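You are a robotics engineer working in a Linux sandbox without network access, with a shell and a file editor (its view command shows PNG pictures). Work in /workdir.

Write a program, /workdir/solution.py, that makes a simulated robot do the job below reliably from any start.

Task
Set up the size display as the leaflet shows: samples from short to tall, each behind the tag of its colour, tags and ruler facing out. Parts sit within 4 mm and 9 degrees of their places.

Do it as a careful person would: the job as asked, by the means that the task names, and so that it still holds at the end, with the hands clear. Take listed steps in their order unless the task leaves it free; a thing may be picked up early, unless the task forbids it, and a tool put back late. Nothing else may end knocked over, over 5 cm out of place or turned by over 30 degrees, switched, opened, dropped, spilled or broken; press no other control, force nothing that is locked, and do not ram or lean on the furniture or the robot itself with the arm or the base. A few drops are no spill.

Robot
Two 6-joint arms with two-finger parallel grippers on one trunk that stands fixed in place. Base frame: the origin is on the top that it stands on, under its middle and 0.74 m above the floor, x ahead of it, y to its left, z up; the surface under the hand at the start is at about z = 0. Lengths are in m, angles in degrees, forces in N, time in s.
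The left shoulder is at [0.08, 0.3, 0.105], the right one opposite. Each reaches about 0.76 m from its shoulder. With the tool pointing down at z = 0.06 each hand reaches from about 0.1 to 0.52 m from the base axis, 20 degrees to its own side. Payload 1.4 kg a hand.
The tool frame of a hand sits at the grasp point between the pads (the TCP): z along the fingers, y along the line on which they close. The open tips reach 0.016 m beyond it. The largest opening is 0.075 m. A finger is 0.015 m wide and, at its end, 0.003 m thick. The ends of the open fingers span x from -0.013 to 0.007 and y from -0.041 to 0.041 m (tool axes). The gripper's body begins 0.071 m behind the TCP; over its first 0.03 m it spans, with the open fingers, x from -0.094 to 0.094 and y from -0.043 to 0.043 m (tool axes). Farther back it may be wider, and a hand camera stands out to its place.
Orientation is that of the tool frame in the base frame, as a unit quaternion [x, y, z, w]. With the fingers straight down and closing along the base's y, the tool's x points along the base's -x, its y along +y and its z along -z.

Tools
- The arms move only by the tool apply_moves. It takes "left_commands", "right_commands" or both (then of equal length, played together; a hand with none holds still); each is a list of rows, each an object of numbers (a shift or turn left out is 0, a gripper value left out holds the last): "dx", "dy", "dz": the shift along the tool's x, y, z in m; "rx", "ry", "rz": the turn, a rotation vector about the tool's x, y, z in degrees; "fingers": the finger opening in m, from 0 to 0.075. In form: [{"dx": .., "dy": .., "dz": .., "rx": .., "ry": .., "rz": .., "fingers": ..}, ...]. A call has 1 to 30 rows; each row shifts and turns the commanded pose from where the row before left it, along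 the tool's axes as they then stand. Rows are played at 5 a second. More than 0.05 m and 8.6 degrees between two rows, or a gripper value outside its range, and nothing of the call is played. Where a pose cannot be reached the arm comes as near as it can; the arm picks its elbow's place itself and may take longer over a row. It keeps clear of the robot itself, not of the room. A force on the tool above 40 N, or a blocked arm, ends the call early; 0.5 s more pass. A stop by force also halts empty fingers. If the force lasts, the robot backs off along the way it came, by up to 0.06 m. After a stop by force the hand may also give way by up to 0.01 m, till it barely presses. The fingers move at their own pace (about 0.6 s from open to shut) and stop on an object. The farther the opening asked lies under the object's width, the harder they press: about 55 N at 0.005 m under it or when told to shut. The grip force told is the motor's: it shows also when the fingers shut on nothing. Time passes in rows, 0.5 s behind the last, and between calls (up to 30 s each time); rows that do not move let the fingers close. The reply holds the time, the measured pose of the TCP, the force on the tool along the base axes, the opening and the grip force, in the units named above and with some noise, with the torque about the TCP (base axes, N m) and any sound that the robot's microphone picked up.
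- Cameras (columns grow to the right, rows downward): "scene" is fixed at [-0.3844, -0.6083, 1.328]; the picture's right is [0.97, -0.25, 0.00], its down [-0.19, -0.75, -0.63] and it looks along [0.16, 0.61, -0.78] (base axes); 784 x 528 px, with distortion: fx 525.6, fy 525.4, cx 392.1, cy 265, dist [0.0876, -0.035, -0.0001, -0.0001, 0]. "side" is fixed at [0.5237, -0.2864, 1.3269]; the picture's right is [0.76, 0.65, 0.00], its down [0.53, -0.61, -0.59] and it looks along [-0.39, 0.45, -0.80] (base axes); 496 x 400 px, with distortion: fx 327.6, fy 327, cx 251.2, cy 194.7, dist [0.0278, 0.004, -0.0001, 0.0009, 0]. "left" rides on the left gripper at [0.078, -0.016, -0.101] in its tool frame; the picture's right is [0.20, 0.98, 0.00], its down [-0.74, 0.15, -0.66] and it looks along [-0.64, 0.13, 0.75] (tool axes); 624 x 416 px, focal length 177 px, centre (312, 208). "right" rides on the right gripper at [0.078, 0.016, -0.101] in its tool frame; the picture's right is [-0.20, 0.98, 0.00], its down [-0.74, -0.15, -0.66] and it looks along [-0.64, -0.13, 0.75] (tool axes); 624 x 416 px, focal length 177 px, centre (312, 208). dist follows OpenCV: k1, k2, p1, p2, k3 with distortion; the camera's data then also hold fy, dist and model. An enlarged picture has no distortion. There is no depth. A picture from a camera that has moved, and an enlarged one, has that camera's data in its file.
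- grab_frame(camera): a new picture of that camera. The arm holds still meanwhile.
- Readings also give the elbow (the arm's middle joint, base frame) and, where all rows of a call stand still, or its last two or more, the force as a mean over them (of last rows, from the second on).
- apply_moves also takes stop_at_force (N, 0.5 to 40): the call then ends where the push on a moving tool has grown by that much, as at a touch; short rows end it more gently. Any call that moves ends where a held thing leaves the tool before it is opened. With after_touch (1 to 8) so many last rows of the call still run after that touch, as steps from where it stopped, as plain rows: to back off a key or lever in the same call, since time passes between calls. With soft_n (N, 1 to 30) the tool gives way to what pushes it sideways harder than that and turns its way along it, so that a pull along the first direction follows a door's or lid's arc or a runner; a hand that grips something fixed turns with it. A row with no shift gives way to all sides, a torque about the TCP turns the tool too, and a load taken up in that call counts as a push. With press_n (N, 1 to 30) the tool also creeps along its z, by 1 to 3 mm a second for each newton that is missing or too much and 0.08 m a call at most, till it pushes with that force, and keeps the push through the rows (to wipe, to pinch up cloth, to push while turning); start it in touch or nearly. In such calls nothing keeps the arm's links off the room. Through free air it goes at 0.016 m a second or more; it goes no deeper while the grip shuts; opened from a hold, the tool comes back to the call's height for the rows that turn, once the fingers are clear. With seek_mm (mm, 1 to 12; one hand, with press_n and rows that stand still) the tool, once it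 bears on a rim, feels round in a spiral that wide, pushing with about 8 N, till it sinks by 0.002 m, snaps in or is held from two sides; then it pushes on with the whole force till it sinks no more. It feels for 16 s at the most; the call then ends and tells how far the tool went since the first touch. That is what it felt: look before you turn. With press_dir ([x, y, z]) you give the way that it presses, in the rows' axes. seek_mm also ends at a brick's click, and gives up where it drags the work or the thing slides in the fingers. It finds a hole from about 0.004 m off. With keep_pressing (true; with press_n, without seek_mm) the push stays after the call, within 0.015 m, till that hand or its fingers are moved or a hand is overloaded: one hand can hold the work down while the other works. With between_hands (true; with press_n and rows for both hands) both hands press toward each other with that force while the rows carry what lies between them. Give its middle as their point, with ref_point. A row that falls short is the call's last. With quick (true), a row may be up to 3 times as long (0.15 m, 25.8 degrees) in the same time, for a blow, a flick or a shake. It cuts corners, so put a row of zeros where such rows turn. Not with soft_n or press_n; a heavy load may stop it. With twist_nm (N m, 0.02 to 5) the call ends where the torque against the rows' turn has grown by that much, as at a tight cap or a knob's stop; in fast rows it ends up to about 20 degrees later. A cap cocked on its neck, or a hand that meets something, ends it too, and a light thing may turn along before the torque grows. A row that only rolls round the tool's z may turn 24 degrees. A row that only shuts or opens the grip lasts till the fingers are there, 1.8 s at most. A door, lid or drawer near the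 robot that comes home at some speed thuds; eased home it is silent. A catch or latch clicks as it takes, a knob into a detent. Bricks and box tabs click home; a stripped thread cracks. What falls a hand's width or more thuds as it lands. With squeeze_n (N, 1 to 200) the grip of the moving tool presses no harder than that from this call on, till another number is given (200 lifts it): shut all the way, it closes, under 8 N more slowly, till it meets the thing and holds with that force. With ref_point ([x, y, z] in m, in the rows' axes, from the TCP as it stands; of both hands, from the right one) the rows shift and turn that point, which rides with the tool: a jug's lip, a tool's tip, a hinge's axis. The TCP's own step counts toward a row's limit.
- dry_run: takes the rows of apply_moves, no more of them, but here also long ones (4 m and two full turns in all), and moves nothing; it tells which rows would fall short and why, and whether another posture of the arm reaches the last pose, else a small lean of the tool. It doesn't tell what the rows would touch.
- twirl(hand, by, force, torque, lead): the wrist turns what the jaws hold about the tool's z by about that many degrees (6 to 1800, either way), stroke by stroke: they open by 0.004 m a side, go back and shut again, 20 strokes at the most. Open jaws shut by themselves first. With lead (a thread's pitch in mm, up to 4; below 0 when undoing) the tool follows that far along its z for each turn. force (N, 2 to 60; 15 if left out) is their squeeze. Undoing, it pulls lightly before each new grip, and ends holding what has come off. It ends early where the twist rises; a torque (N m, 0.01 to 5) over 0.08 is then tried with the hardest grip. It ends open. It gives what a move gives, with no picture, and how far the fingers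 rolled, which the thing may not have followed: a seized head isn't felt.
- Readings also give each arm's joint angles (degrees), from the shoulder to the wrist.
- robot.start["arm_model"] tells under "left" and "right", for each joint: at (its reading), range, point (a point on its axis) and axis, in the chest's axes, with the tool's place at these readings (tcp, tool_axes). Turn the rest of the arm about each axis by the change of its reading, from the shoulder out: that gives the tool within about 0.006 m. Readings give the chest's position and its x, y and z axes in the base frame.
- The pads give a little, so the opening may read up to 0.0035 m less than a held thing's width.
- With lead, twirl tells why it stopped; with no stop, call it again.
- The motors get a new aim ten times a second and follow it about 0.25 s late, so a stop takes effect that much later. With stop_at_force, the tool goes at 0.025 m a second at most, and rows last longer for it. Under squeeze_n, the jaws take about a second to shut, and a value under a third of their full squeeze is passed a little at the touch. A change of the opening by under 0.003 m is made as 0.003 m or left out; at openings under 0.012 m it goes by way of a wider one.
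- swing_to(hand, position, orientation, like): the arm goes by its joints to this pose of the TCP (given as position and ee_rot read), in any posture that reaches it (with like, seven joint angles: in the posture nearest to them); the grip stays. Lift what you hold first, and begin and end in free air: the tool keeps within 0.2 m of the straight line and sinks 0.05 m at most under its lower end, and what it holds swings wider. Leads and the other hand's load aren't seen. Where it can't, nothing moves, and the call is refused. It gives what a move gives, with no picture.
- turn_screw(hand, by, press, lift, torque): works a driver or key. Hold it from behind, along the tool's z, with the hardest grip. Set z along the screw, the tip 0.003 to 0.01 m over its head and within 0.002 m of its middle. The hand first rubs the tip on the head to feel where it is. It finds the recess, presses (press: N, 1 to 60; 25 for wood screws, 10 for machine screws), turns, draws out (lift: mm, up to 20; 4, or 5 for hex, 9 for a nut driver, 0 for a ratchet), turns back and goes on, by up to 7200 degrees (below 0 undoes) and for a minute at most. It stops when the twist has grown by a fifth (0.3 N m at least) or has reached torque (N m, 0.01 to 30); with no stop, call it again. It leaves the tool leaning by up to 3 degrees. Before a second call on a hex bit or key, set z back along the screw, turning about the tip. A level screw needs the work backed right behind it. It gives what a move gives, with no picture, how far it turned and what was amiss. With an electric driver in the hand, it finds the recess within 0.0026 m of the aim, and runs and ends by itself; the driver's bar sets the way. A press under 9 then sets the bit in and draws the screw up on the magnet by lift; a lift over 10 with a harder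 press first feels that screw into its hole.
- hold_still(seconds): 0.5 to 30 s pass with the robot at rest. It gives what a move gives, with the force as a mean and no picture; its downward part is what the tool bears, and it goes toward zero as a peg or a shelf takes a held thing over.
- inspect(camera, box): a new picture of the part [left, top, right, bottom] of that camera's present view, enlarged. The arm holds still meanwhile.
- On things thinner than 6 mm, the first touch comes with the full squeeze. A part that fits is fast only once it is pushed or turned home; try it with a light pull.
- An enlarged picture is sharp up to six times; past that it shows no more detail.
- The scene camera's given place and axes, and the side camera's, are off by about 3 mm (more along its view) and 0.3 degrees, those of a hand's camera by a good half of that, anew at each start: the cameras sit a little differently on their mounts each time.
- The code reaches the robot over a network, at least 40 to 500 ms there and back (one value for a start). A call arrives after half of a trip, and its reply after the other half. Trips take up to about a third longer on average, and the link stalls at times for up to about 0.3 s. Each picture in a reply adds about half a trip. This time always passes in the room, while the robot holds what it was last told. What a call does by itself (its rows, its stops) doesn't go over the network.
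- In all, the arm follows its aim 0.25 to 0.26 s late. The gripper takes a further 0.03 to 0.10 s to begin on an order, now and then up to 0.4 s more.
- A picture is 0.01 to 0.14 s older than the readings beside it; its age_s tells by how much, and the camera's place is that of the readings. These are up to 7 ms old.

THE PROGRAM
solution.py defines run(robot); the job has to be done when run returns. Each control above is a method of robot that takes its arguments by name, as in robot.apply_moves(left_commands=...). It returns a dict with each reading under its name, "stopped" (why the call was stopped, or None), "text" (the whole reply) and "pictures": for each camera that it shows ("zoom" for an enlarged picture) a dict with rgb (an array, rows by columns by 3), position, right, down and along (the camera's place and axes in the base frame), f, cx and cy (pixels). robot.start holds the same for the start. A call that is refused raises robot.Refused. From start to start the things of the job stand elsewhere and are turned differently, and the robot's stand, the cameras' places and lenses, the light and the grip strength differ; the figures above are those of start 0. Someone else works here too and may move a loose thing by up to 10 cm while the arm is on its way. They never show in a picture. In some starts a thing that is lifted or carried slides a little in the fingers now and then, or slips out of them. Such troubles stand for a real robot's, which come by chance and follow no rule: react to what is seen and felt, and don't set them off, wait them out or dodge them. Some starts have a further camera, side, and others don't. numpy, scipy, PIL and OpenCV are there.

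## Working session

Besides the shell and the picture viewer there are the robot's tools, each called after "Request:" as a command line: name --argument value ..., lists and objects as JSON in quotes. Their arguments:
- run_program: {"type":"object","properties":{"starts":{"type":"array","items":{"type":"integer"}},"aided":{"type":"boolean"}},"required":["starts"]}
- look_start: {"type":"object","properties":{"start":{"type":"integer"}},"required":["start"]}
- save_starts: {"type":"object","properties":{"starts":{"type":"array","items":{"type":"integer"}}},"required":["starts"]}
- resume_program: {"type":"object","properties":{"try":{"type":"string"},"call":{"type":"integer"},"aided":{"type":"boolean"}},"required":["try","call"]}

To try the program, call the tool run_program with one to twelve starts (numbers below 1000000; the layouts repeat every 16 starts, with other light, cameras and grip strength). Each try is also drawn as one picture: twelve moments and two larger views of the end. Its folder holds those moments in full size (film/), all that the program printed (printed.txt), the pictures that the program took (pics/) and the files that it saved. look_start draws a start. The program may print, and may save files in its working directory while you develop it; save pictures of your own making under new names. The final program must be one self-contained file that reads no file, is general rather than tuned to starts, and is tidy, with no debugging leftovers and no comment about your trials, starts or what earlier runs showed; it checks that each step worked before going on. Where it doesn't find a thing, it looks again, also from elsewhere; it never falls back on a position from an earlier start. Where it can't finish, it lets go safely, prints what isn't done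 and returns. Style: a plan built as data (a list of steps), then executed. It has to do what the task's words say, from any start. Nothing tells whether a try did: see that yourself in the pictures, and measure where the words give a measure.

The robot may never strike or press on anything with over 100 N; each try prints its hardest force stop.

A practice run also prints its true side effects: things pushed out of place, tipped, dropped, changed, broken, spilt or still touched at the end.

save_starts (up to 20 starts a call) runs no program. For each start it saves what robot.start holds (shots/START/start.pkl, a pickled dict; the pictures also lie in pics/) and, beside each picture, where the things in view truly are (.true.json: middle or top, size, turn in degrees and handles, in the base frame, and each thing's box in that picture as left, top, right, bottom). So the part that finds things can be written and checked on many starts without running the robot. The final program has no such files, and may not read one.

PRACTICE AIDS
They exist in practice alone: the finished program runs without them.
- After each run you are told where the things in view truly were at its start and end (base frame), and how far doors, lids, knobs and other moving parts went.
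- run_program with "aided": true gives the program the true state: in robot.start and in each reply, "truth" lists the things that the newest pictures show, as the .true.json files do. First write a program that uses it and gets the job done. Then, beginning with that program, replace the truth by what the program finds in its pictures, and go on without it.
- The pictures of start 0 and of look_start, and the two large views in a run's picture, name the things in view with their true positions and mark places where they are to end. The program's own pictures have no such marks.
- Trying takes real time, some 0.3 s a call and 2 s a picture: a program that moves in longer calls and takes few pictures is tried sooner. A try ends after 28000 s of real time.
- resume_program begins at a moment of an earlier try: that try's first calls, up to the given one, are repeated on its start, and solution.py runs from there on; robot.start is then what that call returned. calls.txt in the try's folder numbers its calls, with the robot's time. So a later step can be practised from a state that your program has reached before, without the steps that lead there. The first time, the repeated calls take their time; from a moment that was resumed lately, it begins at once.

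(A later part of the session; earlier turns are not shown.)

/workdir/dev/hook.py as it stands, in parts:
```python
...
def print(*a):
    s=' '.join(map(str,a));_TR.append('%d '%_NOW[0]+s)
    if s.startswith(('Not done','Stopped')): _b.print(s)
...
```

Request:
run_program --starts '[163,166,160,161,162,164,165]' --aided false

```text
start 163: the program ran to its end; ended at 1791 s after 992 calls; force stops 0; side effects: none; picture: runs/027_start163/film.png
truly, at the start (base frame, m): display board middle [0.342, 0.284, 0.014], turned 83.0 degrees; short ruler middle [0.153, 0.359, 0.087], turned -85.0 degrees; plinth middle [-0.022, 0.228, 0.014], turned -86.0 degrees; key light middle [0.223, -0.098, 0.027], turned -168.0 degrees; size tag middle [0.168, 0.15, 0.032], turned -85.0 degrees; plinth middle [0.447, 0.491, 0.014], turned 22.0 degrees; pill capsule middle [0.23, 0.178, 0.034], turned -25.0 degrees; size tag middle [0.155, 0.309, 0.032], turned -85.0 degrees; plinth middle [0.049, 0.455, 0.014], turned -159.0 degrees; match case middle [0.235, 0.111, 0.042], turned -3.0 degrees; size tag middle [0.173, 0.097, 0.032], turned -85.0 degrees; plinth middle [0.134, 0.511, 0.014], turned -149.0 degrees; monocular middle [0.112, -0.054, 0.05], turned -123.0 degrees; size tag middle [0.16, 0.256, 0.032], turned -85.0 degrees; plinth middle [0.312, 0.488, 0.014], turned -6.0 degrees; penlight middle [0.251, 0.018, 0.066], turned -90.0 degrees
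truly, at the end (base frame, m): display board middle [0.342, 0.284, 0.014], turned 83.0 degrees; short ruler middle [0.305, 0.152, 0.091], turned 83.0 degrees; plinth middle [0.331, 0.36, 0.034], turned 83.0 degrees; key light middle [0.311, 0.202, 0.057], turned -86.0 degrees; size tag middle [0.372, 0.195, 0.036], turned 83.0 degrees; plinth middle [0.337, 0.412, 0.034], turned 83.0 degrees; pill capsule middle [0.318, 0.255, 0.064], turned -33.0 degrees; size tag middle [0.379, 0.248, 0.036], turned 83.0 degrees; plinth middle [0.325, 0.307, 0.034], turned -7.0 degrees; match case middle [0.325, 0.306, 0.072], turned -71.0 degrees; size tag middle [0.384, 0.301, 0.036], turned 84.0 degrees; plinth middle [0.312, 0.201, 0.034], turned 173.0 degrees; monocular middle [0.331, 0.36, 0.08], turned 79.0 degrees; size tag middle [0.391, 0.352, 0.036], turned 83.0 degrees; plinth middle [0.318, 0.255, 0.034], turned -7.0 degrees; penlight middle [0.337, 0.412, 0.091], turned 40.0 degrees
Placing: plinth 1.
Placing: plinth 2.
Placing: plinth 3.
Placing: plinth 4.
Placing: plinth 5.
Placing: key light.
Placing: pill capsule.
Placing: match case.
Placing: monocular.
Placing: penlight.
Placing: ruler.
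Placing: key light's tag.
Placing: pill capsule's tag.
Placing: match case's tag.
Placing: monocular's tag.
Placing: penlight's tag.

start 166: the program ran to its end; ended at 1401 s after 850 calls; force stops 0; side effects: none; picture: runs/027_start166/film.png
truly, at the start (base frame, m): display board middle [0.44, 0.294, 0.014], turned -99.0 degrees; short ruler middle [0.312, 0.39, 0.087], turned -88.0 degrees; plinth middle [0.275, 0.694, 0.014], turned -135.0 degrees; key light middle [0.305, -0.073, 0.027], turned 106.0 degrees; size tag middle [0.316, 0.181, 0.032], turned -88.0 degrees; plinth middle [0.088, 0.453, 0.014], turned 157.0 degrees; pill capsule middle [0.486, -0.031, 0.034], turned 30.0 degrees; size tag middle [0.311, 0.34, 0.032], turned -88.0 degrees; plinth middle [0.373, 0.53, 0.014], turned 1.0 degrees; match case middle [0.229, 0.161, 0.042], turned 37.0 degrees; size tag middle [0.317, 0.128, 0.032], turned -88.0 degrees; plinth middle [0.559, 0.563, 0.014], turned -91.0 degrees; monocular middle [0.095, 0.084, 0.05], turned 61.0 degrees; size tag middle [0.313, 0.287, 0.032], turned -88.0 degrees; plinth middle [0.349, 0.605, 0.014], turned -159.0 degrees; penlight middle [0.34, 0.054, 0.066], turned -87.0 degrees
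truly, at the end (base frame, m): display board middle [0.439, 0.294, 0.014], turned -99.0 degrees; short ruler middle [0.479, 0.424, 0.091], turned -99.0 degrees; plinth middle [0.471, 0.375, 0.034], turned -99.0 degrees; key light middle [0.471, 0.374, 0.057], turned -129.0 degrees; size tag middle [0.413, 0.384, 0.036], turned -100.0 degrees; plinth middle [0.447, 0.218, 0.034], turned -9.0 degrees; pill capsule middle [0.463, 0.322, 0.064], turned 170.0 degrees; size tag middle [0.404, 0.331, 0.036], turned -99.0 degrees; plinth middle [0.463, 0.322, 0.034], turned -9.0 degrees; match case middle [0.455, 0.27, 0.072], turned -3.0 degrees; size tag middle [0.397, 0.28, 0.036], turned -99.0 degrees; plinth middle [0.439, 0.165, 0.034], turned 171.0 degrees; monocular middle [0.447, 0.218, 0.08], turned 67.0 degrees; size tag middle [0.389, 0.228, 0.036], turned -99.0 degrees; plinth middle [0.455, 0.27, 0.034], turned 81.0 degrees; penlight middle [0.439, 0.165, 0.091], turned -81.0 degrees
Placing: plinth 1.
Placing: plinth 2.
Placing: plinth 3.
Placing: plinth 4.
Placing: plinth 5.
Placing: key light.
Placing: pill capsule.
Placing: match case.
Placing: monocular.
Placing: penlight.
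Placing: ruler.
Placing: key light's tag.
Placing: pill capsule's tag.
Placing: match case's tag.
Placing: monocular's tag.
Placing: penlight's tag.

start 160: the program ran to its end; ended at 1715 s after 1175 calls; force stops 0; side effects: none; picture: runs/027_start160/film.png
truly, at the start (base frame, m): display board middle [0.307, 0.172, 0.014], turned -88.0 degrees; short ruler middle [0.207, 0.309, 0.087], turned -90.0 degrees; plinth middle [0.12, 0.539, 0.014], turned -10.0 degrees; key light middle [0.228, -0.188, 0.027], turned 173.0 degrees; size tag middle [0.207, 0.1, 0.032], turned -90.0 degrees; plinth middle [0.123, 0.42, 0.014], turned 108.0 degrees; pill capsule middle [0.407, 0.087, 0.034], turned 175.0 degrees; size tag middle [0.206, 0.259, 0.032], turned -90.0 degrees; plinth middle [0.382, 0.455, 0.014], turned 6.0 degrees; match case middle [0.144, -0.083, 0.042], turned 52.0 degrees; size tag middle [0.207, 0.047, 0.032], turned -90.0 degrees; plinth middle [0.42, 0.171, 0.014], turned -148.0 degrees; monocular middle [0.096, 0.068, 0.05], turned -26.0 degrees; size tag middle [0.206, 0.206, 0.032], turned -90.0 degrees; plinth middle [0.222, 0.436, 0.014], turned -36.0 degrees; penlight middle [0.321, -0.04, 0.066], turned -91.0 degrees
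truly, at the end (base frame, m): display board middle [0.307, 0.172, 0.014], turned -88.0 degrees; short ruler middle [0.321, 0.307, 0.091], turned -88.0 degrees; plinth middle [0.324, 0.258, 0.034], turned 92.0 degrees; key light middle [0.323, 0.258, 0.057], turned -79.0 degrees; size tag middle [0.264, 0.255, 0.036], turned -89.0 degrees; plinth middle [0.33, 0.046, 0.034], turned 2.0 degrees; pill capsule middle [0.325, 0.205, 0.064], turned 102.0 degrees; size tag middle [0.266, 0.202, 0.036], turned -88.0 degrees; plinth middle [0.327, 0.151, 0.034], turned -88.0 degrees; match case middle [0.328, 0.151, 0.072], turned 39.0 degrees; size tag middle [0.267, 0.149, 0.036], turned -88.0 degrees; plinth middle [0.329, 0.099, 0.034], turned 92.0 degrees; monocular middle [0.329, 0.099, 0.08], turned -83.0 degrees; size tag middle [0.27, 0.097, 0.036], turned -88.0 degrees; plinth middle [0.325, 0.204, 0.034], turned -88.0 degrees; penlight middle [0.33, 0.046, 0.091], turned -134.0 degrees
Placing: plinth 1.
Recovering, as the plinth did not go in.
Placing: plinth 2.
Recovering, as the plinth did not go in.
Placing: plinth 3.
Placing: plinth 4.
Placing: plinth 5.
Placing: key light.
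Recovering, as the left arm stopped short (stopped in row 9 (left hand): the held thing left the tool; the commanded pose is now the measured one).
Placing: pill capsule.
Placing: match case.
Placing: monocular.
Placing: penlight.
Placing: ruler.
Placing: key light's tag.
Placing: pill capsule's tag.
Placing: match case's tag.
Placing: monocular's tag.
Recovering, as the monocular's tag did not go in.
Recovering, as the monocular's tag did not go in.
Placing: penlight's tag.
Recovering, as the penlight's tag did not go in.
Recovering, as the penlight's tag did not go in.
Recovering, as the penlight's tag did not go in.

start 161: the program ran to its end; ended at 1301 s after 894 calls; force stops 0; side effects: none; picture: runs/027_start161/film.png
truly, at the start (base frame, m): display board middle [0.332, 0.163, 0.014], turned -92.0 degrees; short ruler middle [0.218, 0.257, 0.087], turned -87.0 degrees; plinth middle [0.299, 0.47, 0.014], turned 0.0 degrees; key light middle [0.156, 0.129, 0.027], turned -115.0 degrees; size tag middle [0.229, 0.048, 0.032], turned -87.0 degrees; plinth middle [0.259, 0.381, 0.014], turned -133.0 degrees; pill capsule middle [0.439, 0.05, 0.034], turned 150.0 degrees; size tag middle [0.22, 0.207, 0.032], turned -87.0 degrees; plinth middle [0.486, 0.405, 0.014], turned -150.0 degrees; match case middle [0.104, 0.029, 0.042], turned 151.0 degrees; size tag middle [0.232, -0.005, 0.032], turned -87.0 degrees; plinth middle [0.458, 0.484, 0.014], turned -67.0 degrees; monocular middle [0.16, -0.067, 0.05], turned -153.0 degrees; size tag middle [0.223, 0.154, 0.032], turned -87.0 degrees; plinth middle [0.201, 0.477, 0.014], turned 88.0 degrees; penlight middle [0.308, -0.122, 0.066], turned -108.0 degrees
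truly, at the end (base frame, m): display board middle [0.35, 0.219, 0.014], turned -92.0 degrees; short ruler middle [0.373, 0.353, 0.091], turned -92.0 degrees; plinth middle [0.37, 0.25, 0.034], turned -92.0 degrees; key light middle [0.372, 0.303, 0.057], turned -132.0 degrees; size tag middle [0.313, 0.305, 0.036], turned -92.0 degrees; plinth middle [0.366, 0.091, 0.034], turned 178.0 degrees; pill capsule middle [0.37, 0.25, 0.064], turned 73.0 degrees; size tag middle [0.311, 0.251, 0.036], turned -92.0 degrees; plinth middle [0.367, 0.144, 0.034], turned 88.0 degrees; match case middle [0.368, 0.197, 0.072], turned 148.0 degrees; size tag middle [0.309, 0.198, 0.036], turned -92.0 degrees; plinth middle [0.369, 0.197, 0.034], turned 178.0 degrees; monocular middle [0.367, 0.144, 0.08], turned -171.0 degrees; size tag middle [0.308, 0.146, 0.036], turned -92.0 degrees; plinth middle [0.372, 0.303, 0.034], turned -2.0 degrees; penlight middle [0.365, 0.091, 0.091], turned -125.0 degrees
Placing: plinth 1.
Recovering, as the display board is not where it was.
Placing: plinth 2.
Placing: plinth 3.
Placing: plinth 4.
Placing: plinth 5.
Placing: key light.
Placing: pill capsule.
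Placing: match case.
Placing: monocular.
Placing: penlight.
Placing: ruler.
Placing: key light's tag.
Placing: pill capsule's tag.
Placing: match case's tag.
Placing: monocular's tag.
Placing: penlight's tag.

start 162: the program ran to its end; ended at 1416 s after 950 calls; force stops 0; side effects: none; picture: runs/027_start162/film.png
truly, at the start (base frame, m): display board middle [0.374, 0.176, 0.014], turned 87.0 degrees; short ruler middle [0.257, 0.329, 0.087], turned -88.0 degrees; plinth middle [0.152, 0.174, 0.014], turned 48.0 degrees; key light middle [0.477, 0.031, 0.027], turned -130.0 degrees; size tag middle [0.263, 0.12, 0.032], turned -88.0 degrees; plinth middle [0.329, 0.488, 0.014], turned 97.0 degrees; pill capsule middle [0.178, 0.064, 0.034], turned 22.0 degrees; size tag middle [0.256, 0.279, 0.032], turned -88.0 degrees; plinth middle [0.418, 0.46, 0.014], turned 125.0 degrees; match case middle [0.197, -0.068, 0.042], turned 7.0 degrees; size tag middle [0.265, 0.068, 0.032], turned -88.0 degrees; plinth middle [0.238, 0.405, 0.014], turned -54.0 degrees; monocular middle [0.503, -0.108, 0.05], turned -122.0 degrees; size tag middle [0.258, 0.226, 0.032], turned -88.0 degrees; plinth middle [0.569, 0.477, 0.014], turned -90.0 degrees; penlight middle [0.355, -0.045, 0.066], turned -90.0 degrees
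truly, at the end (base frame, m): display board middle [0.374, 0.176, 0.014], turned 87.0 degrees; short ruler middle [0.348, 0.042, 0.091], turned 87.0 degrees; plinth middle [0.357, 0.25, 0.034], turned -93.0 degrees; key light middle [0.35, 0.093, 0.057], turned -179.0 degrees; size tag middle [0.41, 0.089, 0.036], turned 87.0 degrees; plinth middle [0.35, 0.092, 0.034], turned 87.0 degrees; pill capsule middle [0.352, 0.146, 0.064], turned -42.0 degrees; size tag middle [0.413, 0.142, 0.036], turned 87.0 degrees; plinth middle [0.352, 0.145, 0.034], turned 87.0 degrees; match case middle [0.355, 0.197, 0.072], turned -26.0 degrees; size tag middle [0.415, 0.194, 0.036], turned 87.0 degrees; plinth middle [0.355, 0.197, 0.034], turned -3.0 degrees; monocular middle [0.357, 0.251, 0.08], turned -66.0 degrees; size tag middle [0.418, 0.248, 0.036], turned 87.0 degrees; plinth middle [0.36, 0.303, 0.034], turned -3.0 degrees; penlight middle [0.359, 0.303, 0.091], turned -18.0 degrees
Placing: plinth 1.
Placing: plinth 2.
Placing: plinth 3.
Placing: plinth 4.
Placing: plinth 5.
Placing: key light.
Placing: pill capsule.
Placing: match case.
Placing: monocular.
Placing: penlight.
Placing: ruler.
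Placing: key light's tag.
Placing: pill capsule's tag.
Placing: match case's tag.
Placing: monocular's tag.
Placing: penlight's tag.
Recovering, as the penlight's tag did not go in.

start 164: the program ran to its end; ended at 1294 s after 905 calls; force stops 0; side effects: none; picture: runs/027_start164/film.png
truly, at the start (base frame, m): display board middle [0.375, 0.28, 0.014], turned -91.0 degrees; short ruler middle [0.24, 0.423, 0.087], turned -88.0 degrees; plinth middle [0.339, 0.585, 0.014], turned 21.0 degrees; key light middle [0.366, -0.066, 0.027], turned 58.0 degrees; size tag middle [0.245, 0.214, 0.032], turned -88.0 degrees; plinth middle [0.438, 0.592, 0.014], turned 155.0 degrees; pill capsule middle [0.092, 0.107, 0.034], turned 40.0 degrees; size tag middle [0.24, 0.373, 0.032], turned -88.0 degrees; plinth middle [0.463, 0.701, 0.014], turned -8.0 degrees; match case middle [0.133, 0.232, 0.042], turned 118.0 degrees; size tag middle [0.246, 0.161, 0.032], turned -88.0 degrees; plinth middle [0.189, 0.666, 0.014], turned -58.0 degrees; monocular middle [0.295, -0.083, 0.05], turned -75.0 degrees; size tag middle [0.242, 0.32, 0.032], turned -88.0 degrees; plinth middle [0.477, 0.511, 0.014], turned -129.0 degrees; penlight middle [0.328, 0.064, 0.066], turned -81.0 degrees
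truly, at the end (base frame, m): display board middle [0.375, 0.28, 0.014], turned -91.0 degrees; short ruler middle [0.399, 0.415, 0.09], turned -91.0 degrees; plinth middle [0.395, 0.311, 0.034], turned -91.0 degrees; key light middle [0.395, 0.364, 0.057], turned 134.0 degrees; size tag middle [0.337, 0.365, 0.036], turned -91.0 degrees; plinth middle [0.395, 0.258, 0.034], turned -1.0 degrees; pill capsule middle [0.396, 0.31, 0.064], turned -21.0 degrees; size tag middle [0.336, 0.312, 0.036], turned -91.0 degrees; plinth middle [0.393, 0.153, 0.034], turned 179.0 degrees; match case middle [0.395, 0.258, 0.072], turned 27.0 degrees; size tag middle [0.334, 0.258, 0.036], turned -90.0 degrees; plinth middle [0.395, 0.364, 0.034], turned -1.0 degrees; monocular middle [0.394, 0.206, 0.08], turned -120.0 degrees; size tag middle [0.334, 0.206, 0.036], turned -91.0 degrees; plinth middle [0.394, 0.206, 0.034], turned 89.0 degrees; penlight middle [0.394, 0.154, 0.091], turned -97.0 degrees
Placing: plinth 1.
Recovering, as the plinth did not go in.
Placing: plinth 2.
Placing: plinth 3.
Placing: plinth 4.
Placing: plinth 5.
Placing: key light.
Placing: pill capsule.
Placing: match case.
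Placing: monocular.
Placing: penlight.
Placing: ruler.
Placing: key light's tag.
Placing: pill capsule's tag.
Placing: match case's tag.
Placing: monocular's tag.
Placing: penlight's tag.

start 165: the program ran to its end; ended at 1443 s after 970 calls; force stops 0; side effects: none; picture: runs/027_start165/film.png
truly, at the start (base frame, m): display board middle [0.33, 0.04, 0.014], turned -83.0 degrees; short ruler middle [0.207, 0.165, 0.087], turned -90.0 degrees; plinth middle [0.15, 0.364, 0.014], turned 26.0 degrees; key light middle [0.157, -0.172, 0.027], turned -156.0 degrees; size tag middle [0.205, -0.044, 0.032], turned -90.0 degrees; plinth middle [0.114, 0.141, 0.014], turned 172.0 degrees; pill capsule middle [0.454, -0.284, 0.034], turned 127.0 degrees; size tag middle [0.205, 0.115, 0.032], turned -90.0 degrees; plinth middle [0.349, 0.26, 0.014], turned -37.0 degrees; match case middle [0.087, -0.04, 0.042], turned 68.0 degrees; size tag middle [0.205, -0.097, 0.032], turned -90.0 degrees; plinth middle [0.42, 0.285, 0.014], turned 80.0 degrees; monocular middle [0.116, -0.112, 0.05], turned -30.0 degrees; size tag middle [0.205, 0.062, 0.032], turned -90.0 degrees; plinth middle [0.338, 0.366, 0.014], turned 39.0 degrees; penlight middle [0.305, -0.195, 0.066], turned -90.0 degrees
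truly, at the end (base frame, m): display board middle [0.33, 0.04, 0.014], turned -83.0 degrees; short ruler middle [0.334, 0.176, 0.091], turned -83.0 degrees; plinth middle [0.364, -0.084, 0.034], turned -173.0 degrees; key light middle [0.339, 0.126, 0.057], turned 136.0 degrees; size tag middle [0.28, 0.12, 0.036], turned -83.0 degrees; plinth middle [0.357, -0.031, 0.034], turned 97.0 degrees; pill capsule middle [0.346, 0.074, 0.064], turned -106.0 degrees; size tag middle [0.287, 0.067, 0.036], turned -83.0 degrees; plinth middle [0.346, 0.074, 0.034], turned -83.0 degrees; match case middle [0.351, 0.023, 0.072], turned -15.0 degrees; size tag middle [0.292, 0.014, 0.036], turned -84.0 degrees; plinth middle [0.351, 0.022, 0.034], turned -83.0 degrees; monocular middle [0.357, -0.032, 0.08], turned 22.0 degrees; size tag middle [0.298, -0.037, 0.036], turned -83.0 degrees; plinth middle [0.339, 0.126, 0.034], turned 7.0 degrees; penlight middle [0.364, -0.084, 0.091], turned -38.0 degrees
Placing: plinth 1.
Placing: plinth 2.
Placing: plinth 3.
Placing: plinth 4.
Placing: plinth 5.
Placing: key light.
Placing: pill capsule.
Placing: match case.
Placing: monocular.
Placing: penlight.
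Placing: ruler.
Placing: key light's tag.
Placing: pill capsule's tag.
Placing: match case's tag.
Placing: monocular's tag.
Placing: penlight's tag.
Recovering, as the penlight's tag did not go in.
```

```bash
cd /workdir; cp solution.py tmp/solution_027.py; ls runs/027_start160 runs/027_start160/film; python3 -c "
from PIL import Image
import glob
for f in sorted(glob.glob('runs/027_start160/film/*'))[-3:]+['runs/027_start160/film.png']: print(f,Image.open(f).size)"
```

```text
runs/027_start160:
calls.txt
film
film.png
pics
printed.txt
solution.py

runs/027_start160/film:
00_0s.png
01_40s.png
02_98s.png
03_139s.png
04_242s.png
05_362s.png
06_602s.png
07_828s.png
08_1023s.png
09_1195s.png
10_1473s.png
11_1715s.png
runs/027_start160/film/09_1195s.png (640, 400)
runs/027_start160/film/10_1473s.png (640, 400)
runs/027_start160/film/11_1715s.png (640, 400)
runs/027_start160/film.png (1280, 1000)
```

View /workdir/runs/027_start160/film.png

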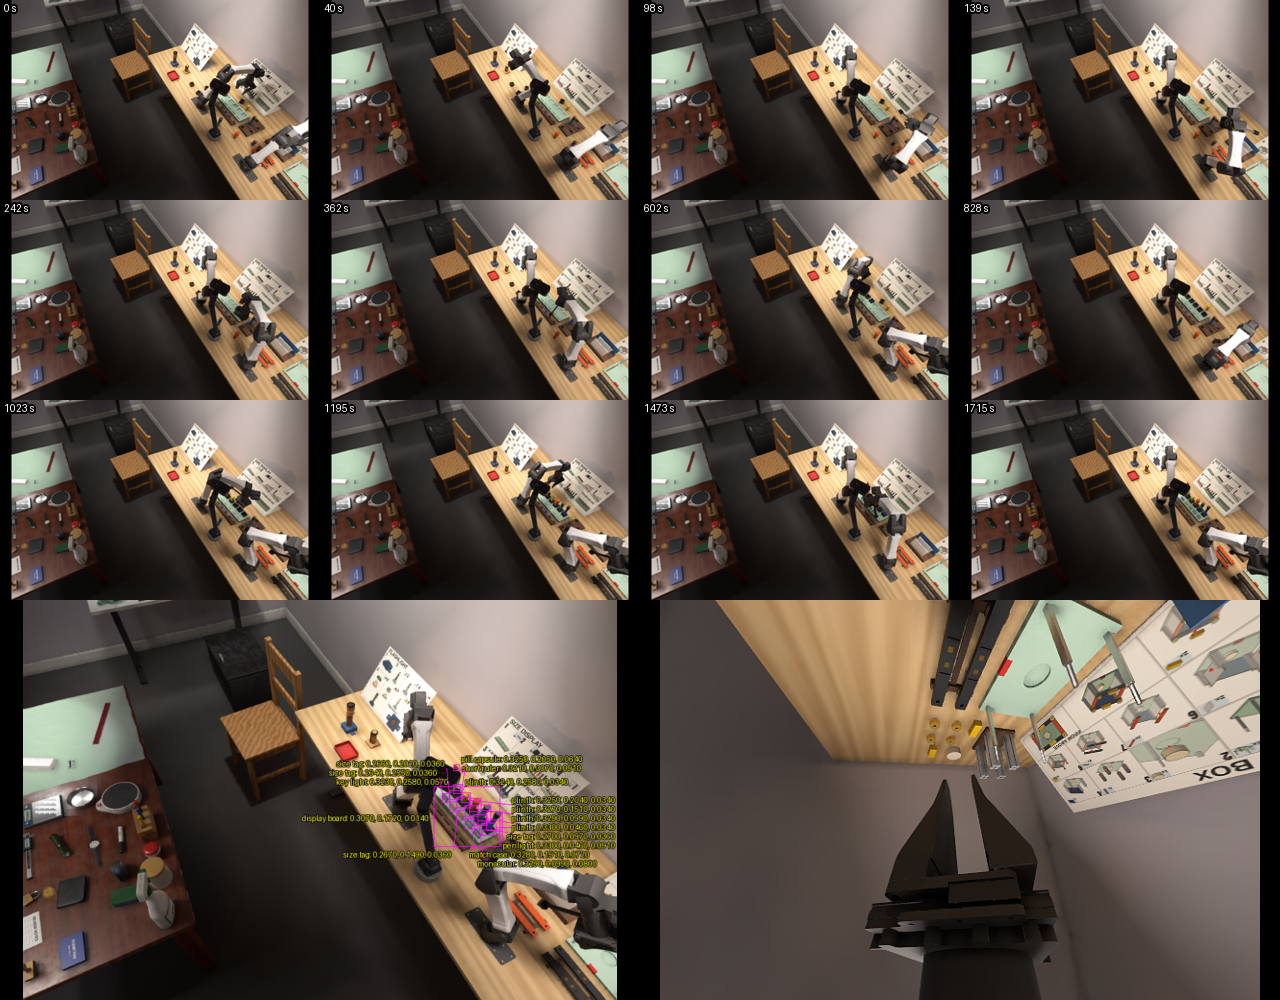

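```bash
cd /workdir; cat > dev/endpics.py <<'E'
import sys,glob,os,cv2,numpy as np
rows=[]
for d in sys.argv[1:]:
    F=sorted(glob.glob('/workdir/runs/%s/pics/*.png'%d),key=lambda f:int(os.path.basename(f).split('_')[0]))[-4:]
    T=[cv2.resize(cv2.imread(f),(468,312),interpolation=cv2.INTER_AREA) for f in F]
    cv2.putText(T[0],d[-3:],(5,25),0,.9,(255,0,255),2);rows.append(np.hstack(T))
cv2.imwrite('/workdir/tmp/a.png',np.vstack(rows[:4]))
if rows[4:]: cv2.imwrite('/workdir/tmp/b.png',np.vstack(rows[4:]))
E
python3 dev/endpics.py 027_start16{0,1,2,3,4,5,6}
```

```text
(no output)
```

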